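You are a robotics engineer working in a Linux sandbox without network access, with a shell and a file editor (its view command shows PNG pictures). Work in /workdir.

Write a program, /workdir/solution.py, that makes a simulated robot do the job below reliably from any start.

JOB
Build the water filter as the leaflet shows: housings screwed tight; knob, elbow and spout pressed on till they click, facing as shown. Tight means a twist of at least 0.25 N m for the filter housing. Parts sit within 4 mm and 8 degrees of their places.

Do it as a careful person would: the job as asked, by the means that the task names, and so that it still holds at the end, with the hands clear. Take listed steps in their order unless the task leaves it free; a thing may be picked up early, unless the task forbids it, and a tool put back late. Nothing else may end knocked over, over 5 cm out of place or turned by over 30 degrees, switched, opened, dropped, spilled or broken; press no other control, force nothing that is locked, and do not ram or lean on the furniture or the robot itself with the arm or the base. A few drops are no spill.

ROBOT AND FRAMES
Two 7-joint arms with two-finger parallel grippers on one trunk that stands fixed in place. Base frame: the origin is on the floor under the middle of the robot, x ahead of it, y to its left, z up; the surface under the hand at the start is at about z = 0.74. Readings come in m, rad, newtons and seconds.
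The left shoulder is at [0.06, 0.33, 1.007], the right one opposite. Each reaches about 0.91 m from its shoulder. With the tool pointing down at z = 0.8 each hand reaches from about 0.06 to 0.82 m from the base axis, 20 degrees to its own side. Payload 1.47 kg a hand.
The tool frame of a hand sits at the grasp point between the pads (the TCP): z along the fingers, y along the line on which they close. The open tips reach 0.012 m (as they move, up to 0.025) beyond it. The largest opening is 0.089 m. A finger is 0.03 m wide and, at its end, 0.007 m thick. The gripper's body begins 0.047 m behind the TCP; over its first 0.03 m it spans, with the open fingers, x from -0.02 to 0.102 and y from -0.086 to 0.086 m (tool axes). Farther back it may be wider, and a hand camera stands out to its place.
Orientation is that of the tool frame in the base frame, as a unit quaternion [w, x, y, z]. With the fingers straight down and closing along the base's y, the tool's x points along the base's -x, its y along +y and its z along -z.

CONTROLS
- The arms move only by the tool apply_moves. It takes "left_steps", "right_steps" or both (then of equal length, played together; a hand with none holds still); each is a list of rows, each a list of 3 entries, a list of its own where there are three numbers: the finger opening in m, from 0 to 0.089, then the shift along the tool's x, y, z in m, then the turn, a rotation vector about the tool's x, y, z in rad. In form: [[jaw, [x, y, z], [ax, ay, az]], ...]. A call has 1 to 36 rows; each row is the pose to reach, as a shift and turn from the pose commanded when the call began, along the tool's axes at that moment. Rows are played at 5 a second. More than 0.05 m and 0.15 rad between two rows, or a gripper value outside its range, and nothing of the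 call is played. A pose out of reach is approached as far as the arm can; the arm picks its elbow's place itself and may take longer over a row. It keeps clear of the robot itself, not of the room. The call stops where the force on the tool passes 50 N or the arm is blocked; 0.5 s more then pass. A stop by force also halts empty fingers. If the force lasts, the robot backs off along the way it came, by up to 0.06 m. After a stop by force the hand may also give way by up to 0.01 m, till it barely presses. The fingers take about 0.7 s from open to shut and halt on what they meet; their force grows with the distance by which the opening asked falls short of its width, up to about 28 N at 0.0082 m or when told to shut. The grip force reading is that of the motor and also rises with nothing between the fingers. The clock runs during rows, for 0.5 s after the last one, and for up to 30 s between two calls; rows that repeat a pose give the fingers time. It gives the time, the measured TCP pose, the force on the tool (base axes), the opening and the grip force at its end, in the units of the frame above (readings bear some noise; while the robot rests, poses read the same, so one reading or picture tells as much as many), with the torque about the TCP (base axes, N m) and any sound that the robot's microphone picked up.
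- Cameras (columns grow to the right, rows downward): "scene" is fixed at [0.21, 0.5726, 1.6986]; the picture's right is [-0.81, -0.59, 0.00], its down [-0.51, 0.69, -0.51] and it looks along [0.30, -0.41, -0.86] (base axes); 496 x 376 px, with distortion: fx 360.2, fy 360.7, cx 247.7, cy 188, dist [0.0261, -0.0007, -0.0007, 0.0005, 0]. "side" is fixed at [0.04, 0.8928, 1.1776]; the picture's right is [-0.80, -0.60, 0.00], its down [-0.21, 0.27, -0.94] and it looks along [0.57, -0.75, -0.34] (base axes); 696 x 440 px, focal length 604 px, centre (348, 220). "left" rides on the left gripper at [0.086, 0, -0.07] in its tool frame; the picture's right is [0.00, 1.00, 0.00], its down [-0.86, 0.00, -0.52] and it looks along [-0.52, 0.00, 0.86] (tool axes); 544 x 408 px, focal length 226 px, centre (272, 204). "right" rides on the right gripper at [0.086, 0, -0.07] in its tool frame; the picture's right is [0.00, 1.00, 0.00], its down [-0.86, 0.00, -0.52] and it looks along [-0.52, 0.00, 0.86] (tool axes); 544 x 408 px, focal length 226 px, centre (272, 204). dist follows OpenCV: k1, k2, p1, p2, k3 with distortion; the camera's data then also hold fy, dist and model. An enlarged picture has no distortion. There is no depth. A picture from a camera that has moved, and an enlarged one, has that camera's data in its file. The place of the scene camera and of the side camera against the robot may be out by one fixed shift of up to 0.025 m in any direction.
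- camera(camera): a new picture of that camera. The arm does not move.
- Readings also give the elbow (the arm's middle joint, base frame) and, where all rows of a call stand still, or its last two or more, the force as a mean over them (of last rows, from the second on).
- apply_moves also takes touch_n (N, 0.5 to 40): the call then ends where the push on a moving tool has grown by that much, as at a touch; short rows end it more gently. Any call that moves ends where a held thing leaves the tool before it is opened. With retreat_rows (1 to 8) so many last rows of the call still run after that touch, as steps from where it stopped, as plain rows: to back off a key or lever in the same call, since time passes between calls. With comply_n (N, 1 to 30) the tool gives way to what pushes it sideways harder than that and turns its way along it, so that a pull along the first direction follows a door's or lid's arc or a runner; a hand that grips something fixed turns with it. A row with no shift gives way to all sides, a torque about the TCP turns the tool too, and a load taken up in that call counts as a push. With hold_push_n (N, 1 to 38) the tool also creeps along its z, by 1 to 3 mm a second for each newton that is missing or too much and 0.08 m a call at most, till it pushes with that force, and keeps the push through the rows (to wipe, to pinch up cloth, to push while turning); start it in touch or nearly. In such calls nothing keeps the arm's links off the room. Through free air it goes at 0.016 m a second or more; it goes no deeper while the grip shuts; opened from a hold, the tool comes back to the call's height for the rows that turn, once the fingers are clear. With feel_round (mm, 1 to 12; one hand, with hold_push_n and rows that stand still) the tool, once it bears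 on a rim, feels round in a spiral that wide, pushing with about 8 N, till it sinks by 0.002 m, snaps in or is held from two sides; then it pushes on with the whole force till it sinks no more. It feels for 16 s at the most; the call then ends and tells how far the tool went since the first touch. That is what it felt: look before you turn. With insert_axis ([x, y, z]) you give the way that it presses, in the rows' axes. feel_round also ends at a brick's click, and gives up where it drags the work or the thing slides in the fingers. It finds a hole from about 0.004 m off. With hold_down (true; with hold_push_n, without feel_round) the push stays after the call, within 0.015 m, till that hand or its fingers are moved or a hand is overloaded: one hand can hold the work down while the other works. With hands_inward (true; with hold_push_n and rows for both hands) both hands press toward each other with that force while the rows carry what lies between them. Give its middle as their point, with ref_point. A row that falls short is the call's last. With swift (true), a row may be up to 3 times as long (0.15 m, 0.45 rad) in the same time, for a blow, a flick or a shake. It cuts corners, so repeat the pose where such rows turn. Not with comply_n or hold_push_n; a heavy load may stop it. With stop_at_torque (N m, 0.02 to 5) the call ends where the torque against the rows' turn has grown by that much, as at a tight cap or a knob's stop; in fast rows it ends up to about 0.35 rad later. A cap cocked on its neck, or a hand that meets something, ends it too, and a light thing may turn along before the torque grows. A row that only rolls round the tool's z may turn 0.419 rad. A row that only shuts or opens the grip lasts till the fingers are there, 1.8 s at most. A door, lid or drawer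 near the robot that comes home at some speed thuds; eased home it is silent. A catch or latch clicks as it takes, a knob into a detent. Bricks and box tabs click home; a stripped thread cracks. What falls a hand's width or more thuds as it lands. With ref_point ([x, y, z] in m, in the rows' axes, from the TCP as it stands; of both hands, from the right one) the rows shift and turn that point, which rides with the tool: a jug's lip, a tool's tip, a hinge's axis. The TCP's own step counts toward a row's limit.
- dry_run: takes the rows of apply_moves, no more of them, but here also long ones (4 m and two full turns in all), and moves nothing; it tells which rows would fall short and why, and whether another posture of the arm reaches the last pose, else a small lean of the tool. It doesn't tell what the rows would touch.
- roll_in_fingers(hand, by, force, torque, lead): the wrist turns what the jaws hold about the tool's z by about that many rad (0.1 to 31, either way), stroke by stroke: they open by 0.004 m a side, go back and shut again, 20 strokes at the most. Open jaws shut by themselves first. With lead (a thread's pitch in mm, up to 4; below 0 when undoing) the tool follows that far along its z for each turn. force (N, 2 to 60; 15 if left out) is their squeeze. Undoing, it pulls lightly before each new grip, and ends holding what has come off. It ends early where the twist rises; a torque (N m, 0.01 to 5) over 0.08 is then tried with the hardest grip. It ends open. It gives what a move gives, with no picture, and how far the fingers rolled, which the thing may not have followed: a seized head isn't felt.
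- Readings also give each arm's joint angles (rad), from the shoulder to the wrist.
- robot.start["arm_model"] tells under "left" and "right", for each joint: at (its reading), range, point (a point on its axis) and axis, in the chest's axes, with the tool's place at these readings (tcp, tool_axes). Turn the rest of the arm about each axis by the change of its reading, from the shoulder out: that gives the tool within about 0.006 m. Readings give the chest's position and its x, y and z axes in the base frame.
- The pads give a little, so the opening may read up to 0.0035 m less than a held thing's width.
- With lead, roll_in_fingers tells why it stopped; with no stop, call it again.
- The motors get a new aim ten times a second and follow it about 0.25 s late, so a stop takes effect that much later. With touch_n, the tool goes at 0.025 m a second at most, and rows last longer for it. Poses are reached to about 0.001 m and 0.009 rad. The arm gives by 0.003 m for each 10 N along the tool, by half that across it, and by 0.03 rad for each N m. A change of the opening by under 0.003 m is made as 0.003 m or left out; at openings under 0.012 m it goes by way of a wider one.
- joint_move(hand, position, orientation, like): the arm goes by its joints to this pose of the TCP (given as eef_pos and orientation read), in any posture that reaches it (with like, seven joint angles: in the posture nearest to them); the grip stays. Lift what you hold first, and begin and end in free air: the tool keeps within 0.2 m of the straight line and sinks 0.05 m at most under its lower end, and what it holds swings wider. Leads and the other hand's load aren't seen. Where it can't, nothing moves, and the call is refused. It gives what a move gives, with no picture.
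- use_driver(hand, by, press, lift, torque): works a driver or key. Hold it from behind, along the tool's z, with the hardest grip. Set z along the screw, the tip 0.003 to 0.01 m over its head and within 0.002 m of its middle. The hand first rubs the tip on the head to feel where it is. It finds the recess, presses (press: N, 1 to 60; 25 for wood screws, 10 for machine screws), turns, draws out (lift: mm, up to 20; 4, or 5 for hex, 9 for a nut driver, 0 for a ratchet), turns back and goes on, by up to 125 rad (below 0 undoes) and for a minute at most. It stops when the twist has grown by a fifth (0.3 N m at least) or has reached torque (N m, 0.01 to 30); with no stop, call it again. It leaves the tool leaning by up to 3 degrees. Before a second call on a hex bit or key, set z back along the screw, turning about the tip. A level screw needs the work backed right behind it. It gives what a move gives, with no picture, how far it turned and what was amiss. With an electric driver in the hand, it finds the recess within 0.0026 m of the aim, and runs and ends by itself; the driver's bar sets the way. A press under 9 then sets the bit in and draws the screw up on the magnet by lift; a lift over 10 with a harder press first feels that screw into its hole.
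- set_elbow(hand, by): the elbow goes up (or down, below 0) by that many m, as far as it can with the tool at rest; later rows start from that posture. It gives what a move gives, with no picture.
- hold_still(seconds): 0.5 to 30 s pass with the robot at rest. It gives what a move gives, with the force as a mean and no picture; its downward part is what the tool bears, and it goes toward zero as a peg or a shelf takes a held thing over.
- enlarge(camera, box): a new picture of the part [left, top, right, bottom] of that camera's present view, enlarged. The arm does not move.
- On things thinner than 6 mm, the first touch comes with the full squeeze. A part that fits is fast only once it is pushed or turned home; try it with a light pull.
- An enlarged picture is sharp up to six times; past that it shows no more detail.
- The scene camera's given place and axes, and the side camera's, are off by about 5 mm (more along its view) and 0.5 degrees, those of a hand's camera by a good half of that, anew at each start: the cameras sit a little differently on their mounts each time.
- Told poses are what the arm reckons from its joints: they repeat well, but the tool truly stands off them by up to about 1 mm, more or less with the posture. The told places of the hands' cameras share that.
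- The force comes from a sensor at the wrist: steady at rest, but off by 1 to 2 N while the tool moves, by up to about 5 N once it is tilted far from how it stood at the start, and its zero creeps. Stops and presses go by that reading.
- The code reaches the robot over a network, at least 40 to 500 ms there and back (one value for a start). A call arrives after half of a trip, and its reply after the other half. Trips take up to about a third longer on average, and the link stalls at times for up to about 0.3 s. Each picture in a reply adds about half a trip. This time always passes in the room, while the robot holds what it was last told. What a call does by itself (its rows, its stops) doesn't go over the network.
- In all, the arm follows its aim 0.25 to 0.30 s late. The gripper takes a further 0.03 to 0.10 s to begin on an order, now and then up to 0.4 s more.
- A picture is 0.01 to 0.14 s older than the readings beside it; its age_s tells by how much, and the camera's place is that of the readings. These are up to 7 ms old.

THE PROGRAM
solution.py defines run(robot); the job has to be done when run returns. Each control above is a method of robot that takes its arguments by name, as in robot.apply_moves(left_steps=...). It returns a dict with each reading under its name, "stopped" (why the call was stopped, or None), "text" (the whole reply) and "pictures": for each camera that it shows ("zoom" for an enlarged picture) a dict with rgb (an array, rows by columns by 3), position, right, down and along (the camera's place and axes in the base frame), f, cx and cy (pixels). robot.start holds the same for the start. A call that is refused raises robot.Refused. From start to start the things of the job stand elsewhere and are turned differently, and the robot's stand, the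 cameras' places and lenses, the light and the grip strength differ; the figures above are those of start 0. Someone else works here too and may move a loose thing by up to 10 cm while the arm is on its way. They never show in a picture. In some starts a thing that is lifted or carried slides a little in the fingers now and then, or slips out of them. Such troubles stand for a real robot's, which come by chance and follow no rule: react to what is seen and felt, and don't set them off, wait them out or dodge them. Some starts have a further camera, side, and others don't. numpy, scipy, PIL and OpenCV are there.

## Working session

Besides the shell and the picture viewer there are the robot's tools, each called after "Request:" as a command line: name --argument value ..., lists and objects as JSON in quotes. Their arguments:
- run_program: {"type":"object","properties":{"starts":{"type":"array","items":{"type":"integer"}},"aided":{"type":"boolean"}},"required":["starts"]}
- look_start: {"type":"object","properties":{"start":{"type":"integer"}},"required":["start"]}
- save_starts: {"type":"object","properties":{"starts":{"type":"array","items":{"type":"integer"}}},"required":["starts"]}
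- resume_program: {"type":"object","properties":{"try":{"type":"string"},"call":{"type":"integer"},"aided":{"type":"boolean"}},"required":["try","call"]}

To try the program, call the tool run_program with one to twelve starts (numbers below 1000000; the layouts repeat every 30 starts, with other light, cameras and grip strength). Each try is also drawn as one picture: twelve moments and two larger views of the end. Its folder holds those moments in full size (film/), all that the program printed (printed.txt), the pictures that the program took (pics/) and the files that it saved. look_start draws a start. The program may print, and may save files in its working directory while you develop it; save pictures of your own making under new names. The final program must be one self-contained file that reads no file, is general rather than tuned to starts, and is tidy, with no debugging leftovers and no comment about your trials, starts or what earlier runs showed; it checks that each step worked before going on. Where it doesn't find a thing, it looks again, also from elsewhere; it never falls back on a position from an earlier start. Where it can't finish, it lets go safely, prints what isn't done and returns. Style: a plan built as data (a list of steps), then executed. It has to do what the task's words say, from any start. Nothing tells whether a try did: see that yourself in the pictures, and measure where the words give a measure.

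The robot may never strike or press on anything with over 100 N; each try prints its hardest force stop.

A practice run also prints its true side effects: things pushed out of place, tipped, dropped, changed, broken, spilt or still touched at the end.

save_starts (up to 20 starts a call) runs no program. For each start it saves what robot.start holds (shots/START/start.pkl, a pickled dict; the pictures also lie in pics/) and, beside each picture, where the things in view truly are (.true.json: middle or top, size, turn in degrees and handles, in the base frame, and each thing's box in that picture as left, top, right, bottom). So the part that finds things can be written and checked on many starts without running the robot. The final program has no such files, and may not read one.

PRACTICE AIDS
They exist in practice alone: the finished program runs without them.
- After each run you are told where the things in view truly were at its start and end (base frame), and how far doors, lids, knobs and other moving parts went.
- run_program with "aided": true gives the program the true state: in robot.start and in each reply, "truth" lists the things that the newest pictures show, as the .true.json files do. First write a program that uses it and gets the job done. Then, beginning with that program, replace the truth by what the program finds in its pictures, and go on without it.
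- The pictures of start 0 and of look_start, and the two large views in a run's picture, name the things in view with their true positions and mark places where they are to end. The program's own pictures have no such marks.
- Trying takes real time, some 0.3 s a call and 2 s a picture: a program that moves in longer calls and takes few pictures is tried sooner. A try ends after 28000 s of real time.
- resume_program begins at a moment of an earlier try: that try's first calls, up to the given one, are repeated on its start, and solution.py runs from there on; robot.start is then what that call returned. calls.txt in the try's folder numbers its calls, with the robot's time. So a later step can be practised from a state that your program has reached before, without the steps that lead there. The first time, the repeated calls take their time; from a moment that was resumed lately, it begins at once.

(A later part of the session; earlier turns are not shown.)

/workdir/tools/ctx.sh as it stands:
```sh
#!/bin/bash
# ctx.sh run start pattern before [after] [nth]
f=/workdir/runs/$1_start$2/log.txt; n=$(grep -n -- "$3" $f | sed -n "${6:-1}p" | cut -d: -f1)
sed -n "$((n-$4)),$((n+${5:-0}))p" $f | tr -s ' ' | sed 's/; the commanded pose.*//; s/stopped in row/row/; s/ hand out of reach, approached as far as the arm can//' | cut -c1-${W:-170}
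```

Request:
run_program --starts '[40,41,42,43,44,45,46,47,48,49,31,32]' --aided true

```text
start 40: the program ran to its end; ended at 1707 s after 657 calls; force stops 0; side effects: none; picture: runs/021_start40/film.png
truly, at the start (base frame, m): sealing ring middle [0.706, 0.045, 0.762], turned -87.0 degrees; white cartridge middle [0.467, 0.395, 0.777], turned -137.0 degrees; end plug middle [0.389, 0.087, 0.749], turned 44.0 degrees; sealing ring middle [0.709, -0.04, 0.762], turned -87.0 degrees; black cartridge middle [0.643, 0.167, 0.777], turned 76.0 degrees; end plug middle [0.509, 0.162, 0.749], turned -130.0 degrees; sealing ring middle [0.713, -0.125, 0.762], turned -87.0 degrees; blue cartridge middle [0.729, 0.14, 0.777], turned -33.0 degrees; end plug middle [0.433, 0.194, 0.749], turned -117.0 degrees; drip cup middle [0.739, 0.357, 0.75], turned -150.0 degrees; drip grate middle [0.642, 0.367, 0.747], turned 92.0 degrees; filter housing middle [0.445, -0.311, 0.767], turned -3.0 degrees; filter housing middle [0.508, -0.404, 0.767], turned 179.0 degrees; filter housing middle [0.504, -0.521, 0.767], turned -156.0 degrees; tap knob middle [0.703, -0.204, 0.749], turned -142.0 degrees; inlet elbow middle [0.632, -0.273, 0.76], turned 59.0 degrees
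truly, at the end (base frame, m): sealing ring middle [0.588, -0.1, 0.774], turned 180.0 degrees; white cartridge middle [0.589, 0.069, 0.809], turned -167.0 degrees; end plug middle [0.589, -0.016, 0.847], turned 58.0 degrees; sealing ring middle [0.589, -0.016, 0.774], turned -56.0 degrees; black cartridge middle [0.589, -0.016, 0.809], turned 61.0 degrees; end plug middle [0.589, 0.069, 0.847], turned -129.0 degrees; sealing ring middle [0.59, 0.07, 0.774], turned -90.0 degrees; blue cartridge middle [0.589, -0.101, 0.809], turned -77.0 degrees; end plug middle [0.589, -0.101, 0.847], turned -161.0 degrees; drip cup middle [0.528, -0.181, 0.782], turned 165.0 degrees; drip grate middle [0.528, -0.181, 0.793], turned 47.0 degrees; filter housing middle [0.589, -0.015, 0.825], turned -82.0 degrees; filter housing middle [0.589, -0.1, 0.825], turned -94.0 degrees; filter housing middle [0.59, 0.07, 0.825], turned -140.0 degrees; tap knob middle [0.518, -0.1, 0.786], turned -113.0 degrees; inlet elbow middle [0.519, 0.095, 0.795], turned -91.0 degrees
/workdir/runs/021_start40
  return _methods._mean(a, axis=axis, dtype=dtype,
  ret = ret.dtype.type(ret / rcount)
elbow pressed into the i: the inlet elbow slipped out of the fingers
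The water filter is built.

start 41: the program ran to its end; ended at 1473 s after 627 calls; force stops 0; side effects: none; picture: runs/021_start41/film.png
truly, at the start (base frame, m): sealing ring middle [0.704, 0.147, 0.762], turned -79.0 degrees; white cartridge middle [0.558, 0.538, 0.777], turned 168.0 degrees; end plug middle [0.743, 0.349, 0.749], turned -159.0 degrees; sealing ring middle [0.719, 0.063, 0.762], turned -79.0 degrees; black cartridge middle [0.668, 0.469, 0.777], turned 77.0 degrees; end plug middle [0.392, 0.239, 0.749], turned 85.0 degrees; sealing ring middle [0.735, -0.02, 0.762], turned -79.0 degrees; blue cartridge middle [0.518, 0.366, 0.777], turned -77.0 degrees; end plug middle [0.382, 0.45, 0.749], turned 86.0 degrees; drip cup middle [0.655, 0.314, 0.75], turned 162.0 degrees; drip grate middle [0.808, 0.446, 0.747], turned 12.0 degrees; filter housing middle [0.398, 0.01, 0.767], turned -6.0 degrees; filter housing middle [0.396, -0.175, 0.767], turned 157.0 degrees; filter housing middle [0.503, -0.416, 0.767], turned 94.0 degrees; tap knob middle [0.606, -0.288, 0.749], turned 48.0 degrees; inlet elbow middle [0.538, -0.097, 0.748], turned -65.0 degrees
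truly, at the end (base frame, m): sealing ring middle [0.59, 0.221, 0.774], turned -30.0 degrees; white cartridge middle [0.59, 0.219, 0.809], turned 137.0 degrees; end plug middle [0.59, 0.049, 0.847], turned 171.0 degrees; sealing ring middle [0.59, 0.134, 0.774], turned -179.0 degrees; black cartridge middle [0.59, 0.134, 0.809], turned 46.0 degrees; end plug middle [0.59, 0.219, 0.847], turned 85.0 degrees; sealing ring middle [0.59, 0.051, 0.774], turned -88.0 degrees; blue cartridge middle [0.59, 0.049, 0.809], turned -108.0 degrees; end plug middle [0.59, 0.134, 0.847], turned 56.0 degrees; drip cup middle [0.53, -0.03, 0.782], turned 102.0 degrees; drip grate middle [0.532, -0.031, 0.793], turned 11.0 degrees; filter housing middle [0.59, 0.05, 0.825], turned -146.0 degrees; filter housing middle [0.59, 0.135, 0.825], turned -125.0 degrees; filter housing middle [0.59, 0.22, 0.825], turned -126.0 degrees; tap knob middle [0.519, 0.05, 0.786], turned -73.0 degrees; inlet elbow middle [0.52, 0.245, 0.795], turned -91.0 degrees
/workdir/runs/021_start41
  return _methods._mean(a, axis=axis, dtype=dtype,
  ret = ret.dtype.type(ret / rcount)
The water filter is built.

start 42: the program ran to its end; ended at 1523 s after 672 calls; force stops 0; side effects: none; picture: runs/021_start42/film.png
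truly, at the start (base frame, m): sealing ring middle [0.698, 0.032, 0.762], turned -86.0 degrees; white cartridge middle [0.367, -0.017, 0.777], turned 119.0 degrees; end plug middle [0.843, 0.154, 0.749], turned -108.0 degrees; sealing ring middle [0.703, -0.052, 0.762], turned -86.0 degrees; black cartridge middle [0.374, 0.394, 0.777], turned -13.0 degrees; end plug middle [0.524, 0.388, 0.749], turned -144.0 degrees; sealing ring middle [0.709, -0.137, 0.762], turned -86.0 degrees; blue cartridge middle [0.345, 0.132, 0.777], turned 2.0 degrees; end plug middle [0.548, 0.313, 0.749], turned 169.0 degrees; drip cup middle [0.537, 0.173, 0.75], turned 57.0 degrees; drip grate middle [0.643, 0.278, 0.747], turned 34.0 degrees; filter housing middle [0.388, -0.201, 0.767], turned -168.0 degrees; filter housing middle [0.683, -0.571, 0.767], turned -169.0 degrees; filter housing middle [0.448, -0.313, 0.767], turned 158.0 degrees; tap knob middle [0.491, -0.491, 0.749], turned -13.0 degrees; inlet elbow middle [0.702, -0.457, 0.748], turned 96.0 degrees
truly, at the end (base frame, m): sealing ring middle [0.589, -0.015, 0.774], turned -178.0 degrees; white cartridge middle [0.59, 0.07, 0.809], turned 134.0 degrees; end plug middle [0.59, -0.099, 0.847], turned 163.0 degrees; sealing ring middle [0.59, -0.099, 0.774], turned 19.0 degrees; black cartridge middle [0.59, -0.015, 0.809], turned 166.0 degrees; end plug middle [0.591, -0.015, 0.847], turned -36.0 degrees; sealing ring middle [0.59, 0.07, 0.774], turned -134.0 degrees; blue cartridge middle [0.59, -0.1, 0.809], turned 47.0 degrees; end plug middle [0.59, 0.07, 0.847], turned 140.0 degrees; drip cup middle [0.53, -0.18, 0.782], turned 162.0 degrees; drip grate middle [0.531, -0.18, 0.793], turned -10.0 degrees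; filter housing middle [0.59, -0.1, 0.825], turned -96.0 degrees; filter housing middle [0.59, 0.07, 0.825], turned -143.0 degrees; filter housing middle [0.59, -0.015, 0.825], turned 79.0 degrees; tap knob middle [0.519, -0.099, 0.786], turned 93.0 degrees; inlet elbow middle [0.52, 0.096, 0.795], turned -92.0 degrees
/workdir/runs/021_start42
  return _methods._mean(a, axis=axis, dtype=dtype,
  ret = ret.dtype.type(ret / rcount)
The water filter is built.

start 43: the program ran to its end; ended at 1692 s after 730 calls; force stops 0; side effects: none; picture: runs/021_start43/film.png
truly, at the start (base frame, m): sealing ring middle [0.709, 0.22, 0.762], turned -94.0 degrees; white cartridge middle [0.393, 0.157, 0.777], turned -73.0 degrees; end plug middle [0.365, 0.259, 0.749], turned -170.0 degrees; sealing ring middle [0.703, 0.135, 0.762], turned -94.0 degrees; black cartridge middle [0.65, 0.379, 0.777], turned 115.0 degrees; end plug middle [0.425, 0.072, 0.749], turned -12.0 degrees; sealing ring middle [0.697, 0.051, 0.762], turned -94.0 degrees; blue cartridge middle [0.452, 0.397, 0.777], turned -88.0 degrees; end plug middle [0.602, 0.462, 0.749], turned -7.0 degrees; drip cup middle [0.641, 0.58, 0.75], turned 85.0 degrees; drip grate middle [0.386, 0.557, 0.747], turned 86.0 degrees; filter housing middle [0.392, -0.164, 0.767], turned -26.0 degrees; filter housing middle [0.75, -0.339, 0.767], turned -152.0 degrees; filter housing middle [0.359, -0.284, 0.767], turned 30.0 degrees; tap knob middle [0.423, -0.008, 0.749], turned -127.0 degrees; inlet elbow middle [0.578, -0.103, 0.748], turned -82.0 degrees
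truly, at the end (base frame, m): sealing ring middle [0.589, 0.22, 0.774], turned 170.0 degrees; white cartridge middle [0.589, 0.219, 0.809], turned -51.0 degrees; end plug middle [0.588, 0.049, 0.847], turned 145.0 degrees; sealing ring middle [0.589, 0.135, 0.774], turned 164.0 degrees; black cartridge middle [0.589, 0.134, 0.809], turned 105.0 degrees; end plug middle [0.589, 0.219, 0.847], turned 4.0 degrees; sealing ring middle [0.588, 0.051, 0.774], turned -30.0 degrees; blue cartridge middle [0.588, 0.049, 0.809], turned -133.0 degrees; end plug middle [0.588, 0.134, 0.847], turned -37.0 degrees; drip cup middle [0.528, -0.031, 0.782], turned 24.0 degrees; drip grate middle [0.527, -0.031, 0.793], turned 14.0 degrees; filter housing middle [0.589, 0.135, 0.825], turned -125.0 degrees; filter housing middle [0.589, 0.219, 0.825], turned -125.0 degrees; filter housing middle [0.588, 0.049, 0.825], turned -71.0 degrees; tap knob middle [0.517, 0.05, 0.786], turned 70.0 degrees; inlet elbow middle [0.518, 0.245, 0.795], turned -91.0 degrees
/workdir/runs/021_start43
  return _methods._mean(a, axis=axis, dtype=dtype,
  ret = ret.dtype.type(ret / rcount)
housing screwed onto the: the filter housing did not come between the fingers
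elbow pressed into the i: the left hand cannot reach its place
elbow pressed into the i: the inlet elbow cannot be set down
elbow pressed into the i: the inlet elbow cannot be set down
elbow pressed into the i: the inlet elbow cannot be set down
elbow pressed into the i: the inlet elbow slipped out of the fingers
The water filter is built.

start 44: the program ran to its end; ended at 1508 s after 681 calls; force stops 0; side effects: none; picture: runs/021_start44/film.png
truly, at the start (base frame, m): sealing ring middle [0.702, 0.252, 0.762], turned -87.0 degrees; white cartridge middle [0.685, 0.439, 0.777], turned -65.0 degrees; end plug middle [0.615, 0.488, 0.749], turned 72.0 degrees; sealing ring middle [0.705, 0.167, 0.762], turned -87.0 degrees; black cartridge middle [0.502, 0.61, 0.777], turned -56.0 degrees; end plug middle [0.391, 0.184, 0.749], turned 91.0 degrees; sealing ring middle [0.709, 0.082, 0.762], turned -87.0 degrees; blue cartridge middle [0.837, 0.455, 0.777], turned 46.0 degrees; end plug middle [0.627, 0.391, 0.749], turned -87.0 degrees; drip cup middle [0.502, 0.385, 0.75], turned 83.0 degrees; drip grate middle [0.616, 0.63, 0.747], turned 106.0 degrees; filter housing middle [0.388, 0.076, 0.767], turned -76.0 degrees; filter housing middle [0.83, -0.135, 0.767], turned 106.0 degrees; filter housing middle [0.536, -0.102, 0.767], turned -2.0 degrees; tap knob middle [0.403, -0.105, 0.749], turned 177.0 degrees; inlet elbow middle [0.438, -0.29, 0.748], turned -87.0 degrees
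truly, at the end (base frame, m): sealing ring middle [0.588, 0.271, 0.774], turned -54.0 degrees; white cartridge middle [0.588, 0.27, 0.809], turned -96.0 degrees; end plug middle [0.588, 0.1, 0.847], turned 27.0 degrees; sealing ring middle [0.588, 0.186, 0.774], turned -174.0 degrees; black cartridge middle [0.589, 0.185, 0.809], turned -102.0 degrees; end plug middle [0.589, 0.184, 0.847], turned 106.0 degrees; sealing ring middle [0.588, 0.101, 0.774], turned 2.0 degrees; blue cartridge middle [0.588, 0.101, 0.809], turned 62.0 degrees; end plug middle [0.588, 0.269, 0.847], turned -131.0 degrees; drip cup middle [0.528, 0.02, 0.782], turned 53.0 degrees; drip grate middle [0.527, 0.02, 0.793], turned 46.0 degrees; filter housing middle [0.588, 0.27, 0.825], turned -64.0 degrees; filter housing middle [0.588, 0.1, 0.825], turned -141.0 degrees; filter housing middle [0.588, 0.185, 0.825], turned -126.0 degrees; tap knob middle [0.517, 0.1, 0.786], turned 11.0 degrees; inlet elbow middle [0.518, 0.296, 0.795], turned -93.0 degrees
/workdir/runs/021_start44
  return _methods._mean(a, axis=axis, dtype=dtype,
  ret = ret.dtype.type(ret / rcount)
housing screwed onto the: the filter housing is not where it was
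The water filter is built.

start 45: the program ran to its end; ended at 1529 s after 687 calls; force stops 0; side effects: none; picture: runs/021_start45/film.png
truly, at the start (base frame, m): sealing ring middle [0.76, 0.32, 0.762], turned -85.0 degrees; white cartridge middle [0.453, 0.348, 0.777], turned 20.0 degrees; end plug middle [0.447, 0.22, 0.749], turned -28.0 degrees; sealing ring middle [0.767, 0.235, 0.762], turned -85.0 degrees; black cartridge middle [0.661, 0.402, 0.777], turned 169.0 degrees; end plug middle [0.663, 0.472, 0.749], turned -50.0 degrees; sealing ring middle [0.775, 0.15, 0.762], turned -85.0 degrees; blue cartridge middle [0.528, 0.453, 0.777], turned 59.0 degrees; end plug middle [0.559, 0.591, 0.749], turned 71.0 degrees; drip cup middle [0.734, 0.435, 0.75], turned -105.0 degrees; drip grate middle [0.686, 0.556, 0.747], turned 174.0 degrees; filter housing middle [0.402, -0.026, 0.767], turned -38.0 degrees; filter housing middle [0.541, -0.166, 0.767], turned 8.0 degrees; filter housing middle [0.414, -0.178, 0.767], turned -74.0 degrees; tap knob middle [0.729, 0.015, 0.749], turned 118.0 degrees; inlet elbow middle [0.638, -0.125, 0.748], turned 95.0 degrees
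truly, at the end (base frame, m): sealing ring middle [0.639, 0.271, 0.774], turned -44.0 degrees; white cartridge middle [0.639, 0.27, 0.809], turned 6.0 degrees; end plug middle [0.64, 0.27, 0.847], turned -28.0 degrees; sealing ring middle [0.639, 0.186, 0.774], turned -45.0 degrees; black cartridge middle [0.64, 0.185, 0.809], turned 155.0 degrees; end plug middle [0.64, 0.185, 0.847], turned -80.0 degrees; sealing ring middle [0.64, 0.1, 0.774], turned -25.0 degrees; blue cartridge middle [0.64, 0.1, 0.809], turned 15.0 degrees; end plug middle [0.64, 0.101, 0.847], turned -35.0 degrees; drip cup middle [0.58, 0.021, 0.782], turned -149.0 degrees; drip grate middle [0.58, 0.02, 0.793], turned 129.0 degrees; filter housing middle [0.64, 0.185, 0.825], turned -131.0 degrees; filter housing middle [0.64, 0.1, 0.825], turned -141.0 degrees; filter housing middle [0.639, 0.27, 0.825], turned -125.0 degrees; tap knob middle [0.569, 0.1, 0.786], turned 163.0 degrees; inlet elbow middle [0.568, 0.295, 0.795], turned -89.0 degrees
/workdir/runs/021_start45
  return _methods._mean(a, axis=axis, dtype=dtype,
  ret = ret.dtype.type(ret / rcount)
plug into the blue cartr: the end plug did not come between the fingers
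The water filter is built.

start 46: the program ran to its end; ended at 609 s after 358 calls; force stops 0; side effects: none; picture: runs/021_start46/film.png
truly, at the start (base frame, m): sealing ring middle [0.71, 0.206, 0.762], turned -88.0 degrees; white cartridge middle [0.849, 0.33, 0.777], turned 143.0 degrees; end plug middle [0.428, 0.149, 0.749], turned -166.0 degrees; sealing ring middle [0.713, 0.121, 0.762], turned -88.0 degrees; black cartridge middle [0.466, 0.439, 0.777], turned 30.0 degrees; end plug middle [0.861, 0.218, 0.749], turned 4.0 degrees; sealing ring middle [0.715, 0.036, 0.762], turned -88.0 degrees; blue cartridge middle [0.385, 0.316, 0.777], turned 119.0 degrees; end plug middle [0.776, 0.458, 0.749], turned 100.0 degrees; drip cup middle [0.67, 0.367, 0.75], turned -137.0 degrees; drip grate middle [0.528, 0.297, 0.747], turned -53.0 degrees; filter housing middle [0.388, -0.392, 0.767], turned 72.0 degrees; filter housing middle [0.352, -0.249, 0.767], turned 102.0 degrees; filter housing middle [0.425, -0.129, 0.767], turned 146.0 degrees; tap knob middle [0.542, -0.207, 0.749], turned 27.0 degrees; inlet elbow middle [0.551, -0.261, 0.748], turned -104.0 degrees
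truly, at the end (base frame, m): sealing ring middle [0.589, 0.17, 0.774], turned 2.0 degrees; white cartridge middle [0.589, 0.169, 0.809], turned 165.0 degrees; end plug middle [0.59, 0.169, 0.847], turned -152.0 degrees; sealing ring middle [0.589, 0.086, 0.774], turned -28.0 degrees; black cartridge middle [0.59, 0.085, 0.809], turned -16.0 degrees; end plug middle [0.861, 0.218, 0.749], turned 4.0 degrees; sealing ring middle [0.589, 0.0, 0.774], turned -54.0 degrees; blue cartridge middle [0.59, 0.0, 0.809], turned 118.0 degrees; end plug middle [0.59, 0.085, 0.847], turned 84.0 degrees; drip cup middle [0.67, 0.367, 0.75], turned -137.0 degrees; drip grate middle [0.528, 0.297, 0.747], turned -53.0 degrees; filter housing middle [0.388, -0.392, 0.767], turned 72.0 degrees; filter housing middle [0.352, -0.249, 0.767], turned 102.0 degrees; filter housing middle [0.425, -0.129, 0.767], turned 146.0 degrees; tap knob middle [0.542, -0.207, 0.749], turned 27.0 degrees; inlet elbow middle [0.551, -0.261, 0.748], turned -104.0 degrees
/workdir/runs/021_start46
  return _methods._mean(a, axis=axis, dtype=dtype,
  ret = ret.dtype.type(ret / rcount)
ring round the right nec: the sealing ring slipped out of the fingers
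plug into the black cart: the end plug did not come between the fingers
plug into the blue cartr: no hand can take the end plug there
plug into the blue cartr: no hand can take the end plug there
plug into the blue cartr: no hand can take the end plug there
plug into the blue cartr: no hand can take the end plug there
plug into the blue cartr: no hand can take the end plug there
plug into the blue cartr: no hand can take the end plug there
plug into the blue cartr: no hand can take the end plug there
Not done from this step on: plug into the blue cartridge.

start 47: the program ran to its end; ended at 1585 s after 628 calls; force stops 0; side effects: none; picture: runs/021_start47/film.png
truly, at the start (base frame, m): sealing ring middle [0.726, 0.156, 0.762], turned -90.0 degrees; white cartridge middle [0.767, 0.513, 0.777], turned -86.0 degrees; end plug middle [0.795, 0.359, 0.749], turned 28.0 degrees; sealing ring middle [0.726, 0.071, 0.762], turned -90.0 degrees; black cartridge middle [0.432, 0.12, 0.777], turned 2.0 degrees; end plug middle [0.378, 0.441, 0.749], turned -169.0 degrees; sealing ring middle [0.725, -0.014, 0.762], turned -90.0 degrees; blue cartridge middle [0.703, 0.384, 0.777], turned 127.0 degrees; end plug middle [0.613, 0.576, 0.749], turned 156.0 degrees; drip cup middle [0.601, 0.378, 0.75], turned -75.0 degrees; drip grate middle [0.565, 0.485, 0.747], turned 39.0 degrees; filter housing middle [0.523, -0.16, 0.789], turned -103.0 degrees; filter housing middle [0.409, -0.284, 0.767], turned -8.0 degrees; filter housing middle [0.362, -0.096, 0.767], turned 129.0 degrees; tap knob middle [0.407, 0.047, 0.749], turned 105.0 degrees; inlet elbow middle [0.728, -0.114, 0.748], turned -90.0 degrees
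truly, at the end (base frame, m): sealing ring middle [0.59, 0.22, 0.774], turned 148.0 degrees; white cartridge middle [0.589, 0.219, 0.809], turned -86.0 degrees; end plug middle [0.589, 0.049, 0.847], turned 29.0 degrees; sealing ring middle [0.59, 0.135, 0.774], turned -43.0 degrees; black cartridge middle [0.589, 0.134, 0.809], turned 16.0 degrees; end plug middle [0.589, 0.219, 0.847], turned 161.0 degrees; sealing ring middle [0.59, 0.049, 0.774], turned -60.0 degrees; blue cartridge middle [0.589, 0.049, 0.809], turned 97.0 degrees; end plug middle [0.589, 0.134, 0.847], turned 113.0 degrees; drip cup middle [0.529, -0.032, 0.782], turned -120.0 degrees; drip grate middle [0.529, -0.032, 0.793], turned -21.0 degrees; filter housing middle [0.59, 0.219, 0.825], turned 66.0 degrees; filter housing middle [0.59, 0.049, 0.825], turned -113.0 degrees; filter housing middle [0.59, 0.134, 0.825], turned -125.0 degrees; tap knob middle [0.519, 0.049, 0.786], turned -75.0 degrees; inlet elbow middle [0.519, 0.244, 0.795], turned -90.0 degrees
/workdir/runs/021_start47
  return _methods._mean(a, axis=axis, dtype=dtype,
  ret = ret.dtype.type(ret / rcount)
plug into the black cart: the end plug did not come between the fingers
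The water filter is built.

start 48: the program ran to its end; ended at 1559 s after 702 calls; force stops 0; side effects: none; picture: runs/021_start48/film.png
truly, at the start (base frame, m): sealing ring middle [0.695, 0.115, 0.762], turned -86.0 degrees; white cartridge middle [0.535, 0.366, 0.777], turned -63.0 degrees; end plug middle [0.556, 0.266, 0.749], turned 65.0 degrees; sealing ring middle [0.701, 0.03, 0.762], turned -86.0 degrees; black cartridge middle [0.413, 0.433, 0.777], turned 99.0 degrees; end plug middle [0.595, 0.366, 0.749], turned 0.0 degrees; sealing ring middle [0.708, -0.054, 0.762], turned -86.0 degrees; blue cartridge middle [0.567, 0.511, 0.777], turned -179.0 degrees; end plug middle [0.656, 0.307, 0.749], turned -176.0 degrees; drip cup middle [0.707, 0.224, 0.75], turned -36.0 degrees; drip grate middle [0.325, 0.201, 0.747], turned 96.0 degrees; filter housing middle [0.335, -0.054, 0.767], turned 111.0 degrees; filter housing middle [0.447, -0.212, 0.767], turned 0.0 degrees; filter housing middle [0.728, -0.373, 0.767], turned 26.0 degrees; tap knob middle [0.759, -0.144, 0.749], turned 102.0 degrees; inlet elbow middle [0.423, -0.037, 0.748], turned 87.0 degrees
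truly, at the end (base frame, m): sealing ring middle [0.591, 0.17, 0.774], turned -48.0 degrees; white cartridge middle [0.59, 0.169, 0.809], turned -78.0 degrees; end plug middle [0.59, 0.084, 0.847], turned 34.0 degrees; sealing ring middle [0.59, 0.084, 0.774], turned -161.0 degrees; black cartridge middle [0.59, 0.084, 0.809], turned 55.0 degrees; end plug middle [0.589, -0.001, 0.847], turned -31.0 degrees; sealing ring middle [0.59, -0.001, 0.774], turned -159.0 degrees; blue cartridge middle [0.59, -0.001, 0.809], turned 135.0 degrees; end plug middle [0.59, 0.169, 0.847], turned 169.0 degrees; drip cup middle [0.529, -0.08, 0.782], turned -66.0 degrees; drip grate middle [0.528, -0.081, 0.793], turned -24.0 degrees; filter housing middle [0.591, 0.169, 0.825], turned -140.0 degrees; filter housing middle [0.59, 0.084, 0.825], turned -141.0 degrees; filter housing middle [0.59, -0.001, 0.825], turned -108.0 degrees; tap knob middle [0.519, 0.0, 0.786], turned 12.0 degrees; inlet elbow middle [0.52, 0.195, 0.795], turned -90.0 degrees
/workdir/runs/021_start48
  return _methods._mean(a, axis=axis, dtype=dtype,
  ret = ret.dtype.type(ret / rcount)
plug into the white cart: the end plug is not where it was
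The water filter is built.

start 49: the program ran to its end; ended at 1391 s after 645 calls; force stops 0; side effects: none; picture: runs/021_start49/film.png
truly, at the start (base frame, m): sealing ring middle [0.691, 0.064, 0.762], turned -90.0 degrees; white cartridge middle [0.688, 0.366, 0.777], turned 57.0 degrees; end plug middle [0.583, 0.457, 0.749], turned 139.0 degrees; sealing ring middle [0.691, -0.021, 0.762], turned -90.0 degrees; black cartridge middle [0.771, 0.379, 0.777], turned -101.0 degrees; end plug middle [0.442, 0.149, 0.749], turned -82.0 degrees; sealing ring middle [0.69, -0.106, 0.762], turned -90.0 degrees; blue cartridge middle [0.644, 0.432, 0.777], turned -6.0 degrees; end plug middle [0.706, 0.215, 0.749], turned 166.0 degrees; drip cup middle [0.598, 0.272, 0.75], turned -11.0 degrees; drip grate middle [0.431, 0.314, 0.747], turned 174.0 degrees; filter housing middle [0.529, -0.33, 0.767], turned 164.0 degrees; filter housing middle [0.423, -0.025, 0.767], turned -176.0 degrees; filter housing middle [0.413, -0.153, 0.767], turned 87.0 degrees; tap knob middle [0.637, -0.468, 0.749], turned 147.0 degrees; inlet elbow middle [0.705, -0.407, 0.748], turned 71.0 degrees
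truly, at the end (base frame, m): sealing ring middle [0.59, 0.119, 0.774], turned -27.0 degrees; white cartridge middle [0.591, 0.12, 0.809], turned -167.0 degrees; end plug middle [0.59, -0.051, 0.847], turned 95.0 degrees; sealing ring middle [0.59, -0.051, 0.774], turned -169.0 degrees; black cartridge middle [0.591, 0.035, 0.809], turned -71.0 degrees; end plug middle [0.591, 0.035, 0.847], turned -103.0 degrees; sealing ring middle [0.591, 0.035, 0.774], turned -40.0 degrees; blue cartridge middle [0.59, -0.051, 0.809], turned 110.0 degrees; end plug middle [0.591, 0.12, 0.847], turned 166.0 degrees; drip cup middle [0.53, -0.13, 0.782], turned -42.0 degrees; drip grate middle [0.531, -0.13, 0.793], turned -81.0 degrees; filter housing middle [0.59, -0.05, 0.825], turned 22.0 degrees; filter housing middle [0.59, 0.12, 0.825], turned 21.0 degrees; filter housing middle [0.59, 0.035, 0.825], turned 23.0 degrees; tap knob middle [0.519, -0.05, 0.786], turned -109.0 degrees; inlet elbow middle [0.519, 0.145, 0.795], turned -90.0 degrees
/workdir/runs/021_start49
  return _methods._mean(a, axis=axis, dtype=dtype,
  ret = ret.dtype.type(ret / rcount)
The water filter is built.

start 31: the program ran to its end; ended at 1451 s after 666 calls; force stops 0; side effects: none; picture: runs/021_start31/film.png
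truly, at the start (base frame, m): sealing ring middle [0.743, 0.065, 0.762], turned -91.0 degrees; white cartridge middle [0.347, 0.234, 0.777], turned -57.0 degrees; end plug middle [0.693, 0.209, 0.749], turned -163.0 degrees; sealing ring middle [0.742, -0.02, 0.762], turned -91.0 degrees; black cartridge middle [0.752, 0.295, 0.777], turned -139.0 degrees; end plug middle [0.633, 0.396, 0.749], turned -72.0 degrees; sealing ring middle [0.742, -0.105, 0.762], turned -91.0 degrees; blue cartridge middle [0.453, 0.379, 0.777], turned 69.0 degrees; end plug middle [0.608, 0.204, 0.749], turned 66.0 degrees; drip cup middle [0.534, 0.303, 0.75], turned -17.0 degrees; drip grate middle [0.526, 0.2, 0.747], turned -97.0 degrees; filter housing middle [0.551, -0.514, 0.767], turned 179.0 degrees; filter housing middle [0.304, -0.363, 0.767], turned -90.0 degrees; filter housing middle [0.418, -0.343, 0.767], turned -81.0 degrees; tap knob middle [0.712, -0.227, 0.749], turned 21.0 degrees; inlet elbow middle [0.426, -0.076, 0.748], turned -66.0 degrees
truly, at the end (base frame, m): sealing ring middle [0.59, 0.071, 0.774], turned -43.0 degrees; white cartridge middle [0.59, 0.07, 0.809], turned 15.0 degrees; end plug middle [0.591, -0.014, 0.847], turned -178.0 degrees; sealing ring middle [0.589, -0.099, 0.774], turned -61.0 degrees; black cartridge middle [0.59, -0.014, 0.809], turned -138.0 degrees; end plug middle [0.59, -0.1, 0.847], turned -117.0 degrees; sealing ring middle [0.589, -0.015, 0.774], turned -46.0 degrees; blue cartridge middle [0.59, -0.1, 0.809], turned -51.0 degrees; end plug middle [0.59, 0.07, 0.847], turned 82.0 degrees; drip cup middle [0.531, -0.179, 0.782], turned -62.0 degrees; drip grate middle [0.532, -0.18, 0.793], turned -176.0 degrees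; filter housing middle [0.59, 0.071, 0.825], turned -141.0 degrees; filter housing middle [0.59, -0.014, 0.825], turned -82.0 degrees; filter housing middle [0.59, -0.099, 0.825], turned 27.0 degrees; tap knob middle [0.519, -0.099, 0.786], turned 53.0 degrees; inlet elbow middle [0.519, 0.096, 0.795], turned -90.0 degrees
/workdir/runs/021_start31
  return _methods._mean(a, axis=axis, dtype=dtype,
  ret = ret.dtype.type(ret / rcount)
housing screwed onto the: the filter housing is not where it was
The water filter is built.

start 32: the program ran to its end; ended at 1638 s after 768 calls; force stops 0; side effects: none; picture: runs/021_start32/film.png
truly, at the start (base frame, m): sealing ring middle [0.755, 0.263, 0.762], turned -88.0 degrees; white cartridge middle [0.407, 0.552, 0.777], turned 6.0 degrees; end plug middle [0.422, 0.393, 0.749], turned -151.0 degrees; sealing ring middle [0.758, 0.178, 0.762], turned -88.0 degrees; black cartridge middle [0.707, 0.559, 0.777], turned 94.0 degrees; end plug middle [0.595, 0.372, 0.749], turned 98.0 degrees; sealing ring middle [0.761, 0.093, 0.762], turned -88.0 degrees; blue cartridge middle [0.538, 0.547, 0.777], turned -118.0 degrees; end plug middle [0.51, 0.473, 0.749], turned 147.0 degrees; drip cup middle [0.766, 0.416, 0.75], turned 75.0 degrees; drip grate middle [0.785, 0.534, 0.747], turned 150.0 degrees; filter housing middle [0.588, -0.098, 0.767], turned -91.0 degrees; filter housing middle [0.378, -0.124, 0.767], turned -69.0 degrees; filter housing middle [0.496, -0.107, 0.767], turned 108.0 degrees; tap knob middle [0.79, -0.085, 0.749], turned 24.0 degrees; inlet elbow middle [0.637, -0.278, 0.748], turned -79.0 degrees
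truly, at the end (base frame, m): sealing ring middle [0.641, 0.269, 0.774], turned -16.0 degrees; white cartridge middle [0.641, 0.27, 0.809], turned -40.0 degrees; end plug middle [0.639, 0.185, 0.847], turned 179.0 degrees; sealing ring middle [0.639, 0.185, 0.774], turned -60.0 degrees; black cartridge middle [0.639, 0.185, 0.809], turned 94.0 degrees; end plug middle [0.64, 0.27, 0.847], turned 82.0 degrees; sealing ring middle [0.639, 0.099, 0.774], turned -29.0 degrees; blue cartridge middle [0.638, 0.1, 0.809], turned -164.0 degrees; end plug middle [0.638, 0.1, 0.847], turned 101.0 degrees; drip cup middle [0.578, 0.021, 0.782], turned 64.0 degrees; drip grate middle [0.578, 0.02, 0.793], turned 149.0 degrees; filter housing middle [0.638, 0.1, 0.825], turned -154.0 degrees; filter housing middle [0.64, 0.185, 0.825], turned -131.0 degrees; filter housing middle [0.641, 0.27, 0.825], turned -123.0 degrees; tap knob middle [0.567, 0.101, 0.786], turned 68.0 degrees; inlet elbow middle [0.57, 0.296, 0.795], turned -91.0 degrees
/workdir/runs/021_start32
  return _methods._mean(a, axis=axis, dtype=dtype,
  ret = ret.dtype.type(ret / rcount)
spout pressed into the o: the spout does not sit in its place
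The water filter is built.
```

```bash
cd /workdir; for n in 45 46 47; do echo == $n; W=190 tools/ctx.sh 021 $n "did not come between" 10 3; done
```

```text
== 45
[236 430s] . l [0.5603 0.5922 0.8427] w43.5 F [-0.2 -0.5 0. ] J3 -0.5 J7 -2.0 E1.24 
[237 431s] . l [0.5601 0.5914 0.8428] w43.5 F [-0.4 -0.3 0.2] J3 -0.5 J7 -2.0 E1.24 
[238 431s] locate v51 end plug sup 0.96 col 0.45 moved [-0. -0.8 0. ] [0. 0. 0.] TRUTH-est [0.7 1.2 0. ] tilt 0 yaw 71.0
[239 432s] . l [0.5598 0.5904 0.8427] w43.5 F [-0.3 -0.5 0.2] J3 -0.5 J7 -2.0 E1.24 
[240 435s] . l [0.5603 0.5904 0.7765] w43.5 F [-0.2 -0.1 0. ] J3 -0.5 J7 -2.1 E1.22 
[241 437s] . l [0.5605 0.5906 0.7727] w43.5 F [-0.2 -0.1 0. ] J3 -0.5 J7 -2.1 E1.22 
[242 438s] . l [0.5579 0.5892 0.7737] w43.5 F [-0.1 -0.3 0.3] J3 -0.5 J7 -2.0 E1.22 
[243 440s] . l [0.5587 0.5902 0.7738] w43.5 F [ 0.2 -0.2 0.1] J3 -0.5 J7 -2.0 E1.22 
[244 441s] . l [0.5587 0.5902 0.7738] w0.0 F [ 0.1 -0.2 0.2] J3 -0.5 J7 -2.0 E1.22 
[245 443s] . l [0.5587 0.5902 0.7738] w44.0 F [ 0.2 -0.3 0.1] J3 -0.5 J7 -2.0 E1.22 
[245 443s] PRINT plug into the blue cartr: the end plug did not come between the fingers
[246 444s] . l [0.5592 0.5904 0.8535] w44.0 F [-0.1 -0.2 0.1] J3 -0.6 J7 -2.0 E1.24 
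[247 447s] . l [0.4371 0.676 0.969 ] w88.7 F [-0.5 0.3 0.4] J3 -0.6 J7 -2.4 E1.29 
[249 449s] . l [0.5954 0.6321 0.9779] w88.7 F [-0.3 0.1 0.2] J3 -0.5 J7 -1.9 E1.20 
== 46
[310 543s] . l [0.7657 0.4554 0.8433] w43.6 F [-1. 0.7 -0.8] J3 0.1 J7 0.1 E1.15 
[311 544s] . l [0.7657 0.4555 0.8434] w43.6 F [-0.7 0.7 -0.5] J3 0.1 J7 0.1 E1.15 
[312 544s] locate v81 end plug sup 0.95 col 0.83 moved [0.7 0.3 0. ] [0. 0. 0.] TRUTH-est [-0.1 -0.3 0. ] tilt 0 yaw 100.0
[313 545s] . l [0.7657 0.4555 0.8436] w43.6 F [-0.7 0.7 -0.4] J3 0.1 J7 0.1 E1.15 
[314 548s] . l [0.7712 0.4572 0.7775] w43.6 F [-0.7 0.5 -0.6] J3 0.1 J7 0.1 E1.12 
[315 549s] . l [0.7718 0.4572 0.7739] w43.6 F [-1. 0.6 -0.4] J3 0.1 J7 0.1 E1.12 
[316 551s] . l [0.7721 0.4572 0.774 ] w43.6 F [-1. 0.7 -0.2] J3 0.1 J7 0.1 E1.12 
[317 552s] . l [0.7717 0.4573 0.7726] w43.6 F [-0.8 0.7 -0.5] J3 0.1 J7 0.1 E1.12 
[318 554s] . l [0.7717 0.4572 0.7726] w0.0 F [-0.8 0.6 -0.5] J3 0.1 J7 0.1 E1.12 
[319 555s] . l [0.7717 0.4572 0.7726] w43.6 F [-0.9 0.6 -0.5] J3 0.1 J7 0.1 E1.12 
[319 555s] PRINT plug into the black cart: the end plug did not come between the fingers
[320 556s] . l [0.7724 0.4576 0.8526] w43.6 F [-0.5 0.5 -0.6] J3 0.1 J7 0.1 E1.15 
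[321 560s] . l [0.6694 0.5511 0.9731] w88.8 F [-0.8 0. 0. ] J3 0.7 J7 -1.9 E1.22 
[323 562s] . l [0.7294 0.4938 0.9789] w88.8 F [-1.2 1.2 -0.1] J3 0.6 J7 -1.8 E1.20 
== 47
[230 484s] . l [0.6135 0.5751 0.8428] w44.4 F [-0.1 0.5 0.3] J3 -0.1 J7 -2.0 E1.22 
[231 486s] . l [0.6135 0.5751 0.8428] w44.4 F [0. 0.5 0.3] J3 -0.1 J7 -2.0 E1.22 
[232 486s] locate v48 end plug sup 0.98 col 0.59 moved [ 0. -0.2 0. ] [0. 0. 0.] TRUTH-est [0.6 0.7 0. ] tilt 0 yaw 156.0
[233 488s] . l [0.6135 0.5751 0.8428] w44.4 F [-0.1 0.6 0.4] J3 -0.1 J7 -2.0 E1.22 
[234 492s] . l [0.6132 0.5751 0.777 ] w44.4 F [0.1 0.4 0.6] J3 -0.1 J7 -2.1 E1.20 
[235 493s] . l [0.6132 0.5751 0.7729] w44.4 F [0. 0.4 0.5] J3 -0.1 J7 -2.1 E1.20 
[236 495s] . l [0.6117 0.5753 0.7742] w44.4 F [0.1 0.3 0.4] J3 -0.1 J7 -2.1 E1.20 
[237 497s] . l [0.613 0.5752 0.7731] w44.4 F [0. 0.6 0.5] J3 -0.1 J7 -2.1 E1.20 
[238 498s] . l [0.613 0.5752 0.7731] w0.0 F [-0.1 0.5 0.3] J3 -0.1 J7 -2.1 E1.20 
[239 500s] . l [0.613 0.5752 0.7731] w43.7 F [0.1 0.5 0.4] J3 -0.1 J7 -2.1 E1.20 
[239 500s] PRINT plug into the black cart: the end plug did not come between the fingers
[240 501s] . l [0.6125 0.5757 0.8529] w43.7 F [0.1 0.6 0.2] J3 -0.1 J7 -2.0 E1.23 
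[241 503s] . l [0.4928 0.662 0.9704] w88.8 F [ 0.4 0.1 -0.1] J3 -0.2 J7 -2.3 E1.28 
[243 506s] . l [0.6247 0.6101 0.9772] w88.8 F [0.1 0.9 0.5] J3 -0.1 J7 -1.8 E1.22 
```

```bash
cd /workdir; for n in 45 46 47; do echo == $n; grep -v "  \. " runs/021_start$n/log.txt | grep -B2 -A4 "did not come between" | cut -c1-200; done; echo; grep -v "  \. " runs/021_start46/log.txt | grep -E "SCENE|no hand" | head -2 | cut -c1-900
```

```text
== 45
[235 426s] TAKE [0.558 0.591 0.749] end plug l c1.0 g0.0 w30 p0 [yaw105 lean0>yaw45 lean0] to [0.64  0.1   0.838]
[238 431s] locate v51 end plug  sup 0.96 col 0.45 moved [-0.  -0.8  0. ] [0. 0. 0.] TRUTH-est [0.7 1.2 0. ] tilt 0 yaw 71.0
[245 443s] PRINT plug into the blue cartr: the end plug did not come between the fingers
[252 451s] doubtful v54 [('end plug', [0.558, 0.59, 0.749])]
[252 451s] claim end plug 0.87 [0.625 0.564 0.749] z1.0 | end plug 0.74 [0.625 0.563 0.749] z1.0 LEFT []
[252 451s] TAKE [0.625 0.564 0.749] end plug l c1.0 g0.0 w30 p0 [yaw150 lean0>yaw45 lean0] to [0.64  0.1   0.838]
[255 458s] locate v55 end plug  sup 0.94 col 0.83 moved [ 0.5 -0.3  0. ] [0. 0. 0.] TRUTH-est [0.2 0.6 0. ] tilt 0 yaw 70.0
== 46
[309 539s] TAKE [0.775 0.458 0.749] end plug l c1.7 g0.0 w30 p10 [yaw-165 lean9>yaw164 lean9] to [0.59  0.084 0.838]
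[312 544s] locate v81 end plug  sup 0.95 col 0.83 moved [0.7 0.3 0. ] [0. 0. 0.] TRUTH-est [-0.1 -0.3  0. ] tilt 0 yaw 100.0
[319 555s] PRINT plug into the black cart: the end plug did not come between the fingers
[326 563s] doubtful v84 [('end plug', [0.776, 0.458, 0.749])]
[326 563s] claim end plug 0.71 [0.846 0.43  0.749] z1.0 | end plug 0.61 [0.846 0.43  0.748] z1.0 LEFT []
[326 563s] TAKE [0.846 0.43  0.749] end plug l c3.1 g0.0 w30 p30 [yaw180 lean29>yaw164 lean29] to [0.59  0.084 0.838]
[329 570s] locate v85 end plug  sup 0.81 col 0.83 moved [ 0.6 -0.   0. ] [0. 0. 0.] TRUTH-est [-0.4 -0.   0. ] tilt 0 yaw 97.0
== 47
[229 479s] TAKE [0.612 0.576 0.749] end plug l c0.9 g0.0 w30 p0 [yaw89 lean0>yaw59 lean0] to [0.589 0.133 0.838]
[232 486s] locate v48 end plug  sup 0.98 col 0.59 moved [ 0.  -0.2  0. ] [0. 0. 0.] TRUTH-est [0.6 0.7 0. ] tilt 0 yaw 156.0
[239 500s] PRINT plug into the black cart: the end plug did not come between the fingers
[246 508s] doubtful v51 [('end plug', [0.612, 0.575, 0.749])]
[246 508s] claim end plug 0.78 [0.66  0.611 0.749] z1.0 | end plug 0.71 [0.66  0.611 0.747] z1.0 | end plug 0.31 [0.791 0.362 0.755] z0.0 LEFT []
[246 508s] TAKE [0.66  0.611 0.749] end plug l c1.0 g0.0 w30 p0 [yaw105 lean0>yaw59 lean0] to [0.589 0.133 0.838]
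[249 516s] locate v52 end plug  sup 0.97 col 0.23 moved [ 0.6 -0.2  0. ] [0. 0. 0.] TRUTH-est [-0.1  0.9  0. ] tilt 0 yaw 156.0

[51 90s] SCENE [('base', [0.565, 0.049, 0.764]), ('sealing ', [0.715, 0.036, 0.762]), ('sealing ', [0.713, 0.121, 0.762]), ('sealing ', [0.71, 0.206, 0.762]), ('leaflet', [0.877, 0.036, 0.87]), ('spout', [0.601, -0.335, 0.832]), ('ring rac', [0.713, 0.121, 0.75]), ('spout st', [0.636, -0.292, 0.754]), ('white ca', [0.848, 0.33, 0.777]), ('tap knob', [0.542, -0.208, 0.75]), ('end plug', [0.428, 0.149, 0.749]), ('black ca', [0.466, 0.439, 0.777]), ('end plug', [0.775, 0.458, 0.749]), ('drip cup', [0.67, 0.367, 0.75]), ('inlet el', [0.551, -0.261, 0.748]), ('blue car', [0.385, 0.316, 0.777]), ('filter h', [0.388, -0.392, 0.767]), ('filter h', [0.352, -0.249, 0.767]), ('filter h', [0.425, -0.129, 0.767]), ('end plug', [0.94, -0.435, 0.751]), ('drip gra', [0.528, 0.297, 0.747]), ('other th', [0.73, -0.698, 0.788]), ('other th', [0.842, -0.209, 0.794]), ('other th', [0.814, -0.628, 0.782]), ('
[346 599s] PRINT plug into the blue cartr: no hand can take the end plug there
```

```bash
cd /workdir; grep -v "  \. " runs/021_start46/log.txt | grep -E "claim|SCENE" | head -9 | cut -c1-1200; cat tools/show.py | head -30; python3 tools/show.py 021 46:2 46:4 46:9 46:10
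```

```text
[25 39s] claim base 0.47 [0.567 0.053 0.764] z1.0 LEFT []
[51 90s] claim sealing r 0.97 [0.715 0.036 0.762] z1.0 | sealing r 0.92 [0.713 0.121 0.762] z1.0 | sealing r 0.85 [0.71  0.206 0.762] z1.0 LEFT []
[51 90s] claim leaflet 0.51 [0.877 0.036 0.87 ] z1.0 | leaflet 0.51 [ 0.873 -0.052  0.87 ] z1.0 | leaflet 0.46 [ 0.87  -0.099  0.87 ] z1.0 | leaflet 0.41 [ 0.868 -0.118  0.87 ] z1.0 | leaflet 0.39 [0.874 0.06  0.87 ] z1.0 LEFT []
[51 90s] claim spout 0.55 [ 0.601 -0.335  0.832] z1.0 LEFT []
[51 90s] claim white car 0.90 [0.848 0.33  0.777] z1.0 | tap knob 0.83 [ 0.542 -0.208  0.75 ] z1.0 | end plug 0.83 [0.428 0.149 0.749] z1.0 | black car 0.83 [0.466 0.439 0.777] z1.0 | drip grat 0.80 [0.671 0.367 0.747] z1.0 | end plug 0.78 [0.775 0.458 0.749] z1.0 | drip cup 0.78 [0.67  0.367 0.75 ] z1.0 | inlet elb 0.78 [ 0.551 -0.261  0.748] z0.0 | drip grat 0.76 [0.528 0.297 0.747] z1.0 | blue cart 0.73 [0.385 0.316 0.777] z1.0 | filter ho 0.67 [ 0.388 -0.392  0.767] z-0.0 | filter ho 0.64 [ 0.352 -0.249  0.767] z-0.0 | filter ho 0.64 [ 0.425 -0.129  0.767] z-0.0 | end plug 0.42 [ 0.94  -0.435  0.751] z0.7 | black car 0.41 [ 0.418 -0.123  0.757] z0.0 | tap knob 0.39 [0.464 0.442 0.75 ] z1.0 | tap knob 0.38 [ 0.462 -0.158  0.754] z0.0 | tap knob 0.37 [0.592 0.093 0.782] z1.0 | tap knob 0.35 [0.596 0.005 0.782] z1.0 | tap knob 0.35 [0.589 0.178 0.782] z1.0 | tap knob 0.35 [0.655 0.365 0.75 ] z1.0 | tap knob 0.32 [0.657 0.36  0.75 ] z1.0 | drip grat 0.32 [ 0.392 -0.372  0.747] z1.0 | white car 0.31 [0.535 0.316 0.757] z0.0 | drip grat 0.31 [ 0.453 -0.148  0.747] z1.0 | black car 0.30 [ 0.444 -0.141  0.757] z0.0 | white car 0.29 [ 0.379 -0.404  0.757] z0.0 | filter ho 0.29 [ 0.845 -
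[51 90s] SCENE [('base', [0.565, 0.049, 0.764]), ('sealing ', [0.715, 0.036, 0.762]), ('sealing ', [0.713, 0.121, 0.762]), ('sealing ', [0.71, 0.206, 0.762]), ('leaflet', [0.877, 0.036, 0.87]), ('spout', [0.601, -0.335, 0.832]), ('ring rac', [0.713, 0.121, 0.75]), ('spout st', [0.636, -0.292, 0.754]), ('white ca', [0.848, 0.33, 0.777]), ('tap knob', [0.542, -0.208, 0.75]), ('end plug', [0.428, 0.149, 0.749]), ('black ca', [0.466, 0.439, 0.777]), ('end plug', [0.775, 0.458, 0.749]), ('drip cup', [0.67, 0.367, 0.75]), ('inlet el', [0.551, -0.261, 0.748]), ('blue car', [0.385, 0.316, 0.777]), ('filter h', [0.388, -0.392, 0.767]), ('filter h', [0.352, -0.249, 0.767]), ('filter h', [0.425, -0.129, 0.767]), ('end plug', [0.94, -0.435, 0.751]), ('drip gra', [0.528, 0.297, 0.747]), ('other th', [0.73, -0.698, 0.788]), ('other th', [0.842, -0.209, 0.794]), ('other th', [0.814, -0.628, 0.782]), ('other th', [0.964, -0.524, 0.776]), ('other th', [0.96, -0.458, 0.764])]
[163 279s] claim sealing r 0.96 [0.716 0.036 0.762] z1.0 | sealing r 0.96 [0.716 0.036 0.762] z1.0 | sealing r 0.82 [0.716 0.036 0.761] z1.0 | sealing r 0.82 [0.716 0.036 0.762] z1.0 | sealing r 0.82 [0.716 0.036 0.762] z1.0 | sealing r 0.82 [0.716 0.036 0.762] z1.0 | sealing r 0.57 [0.718 0.035 0.754] z1.0 | sealing r 0.26 [0.71  0.037 0.782] z1.0 LEFT []
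[326 563s] claim end plug 0.71 [0.846 0.43  0.749] z1.0 | end plug 0.61 [0.846 0.43  0.748] z1.0 LEFT []
# show.py run start:view ...   overlays of held thing / scene
exec(open('/workdir/tools/lib.py').read())
ims=[]; run=sys.argv[1]
for a in sys.argv[2:]:
    n,k=map(int,a.split(':')); hands={s:Hand(FakeRobot(n),s) for s in ('left','right')}
    v=load_view(f'/workdir/runs/{run}_start{n}/v{k:03d}.pkl',hands); S=restore(v,hands); d=v.saved
    th=[(KINDS[d['held']],v.tool@d['hold'])] if d['held'] else [(t.kind,t.pose) for t in S.things if t.kind not in (LEAFLET,BASE) and v.may_show(t.kind,t.pose)]
    W=int(os.environ.get('W',480)); im=cv2.resize(draw(v,th,1),(W,W*3//4)); cv2.putText(im,a,(5,20),0,.7,(0,255,255),2); ims.append(im)
montage(ims,min(len(ims),int(os.environ.get('C',3))),'/tmp/m.png')
```

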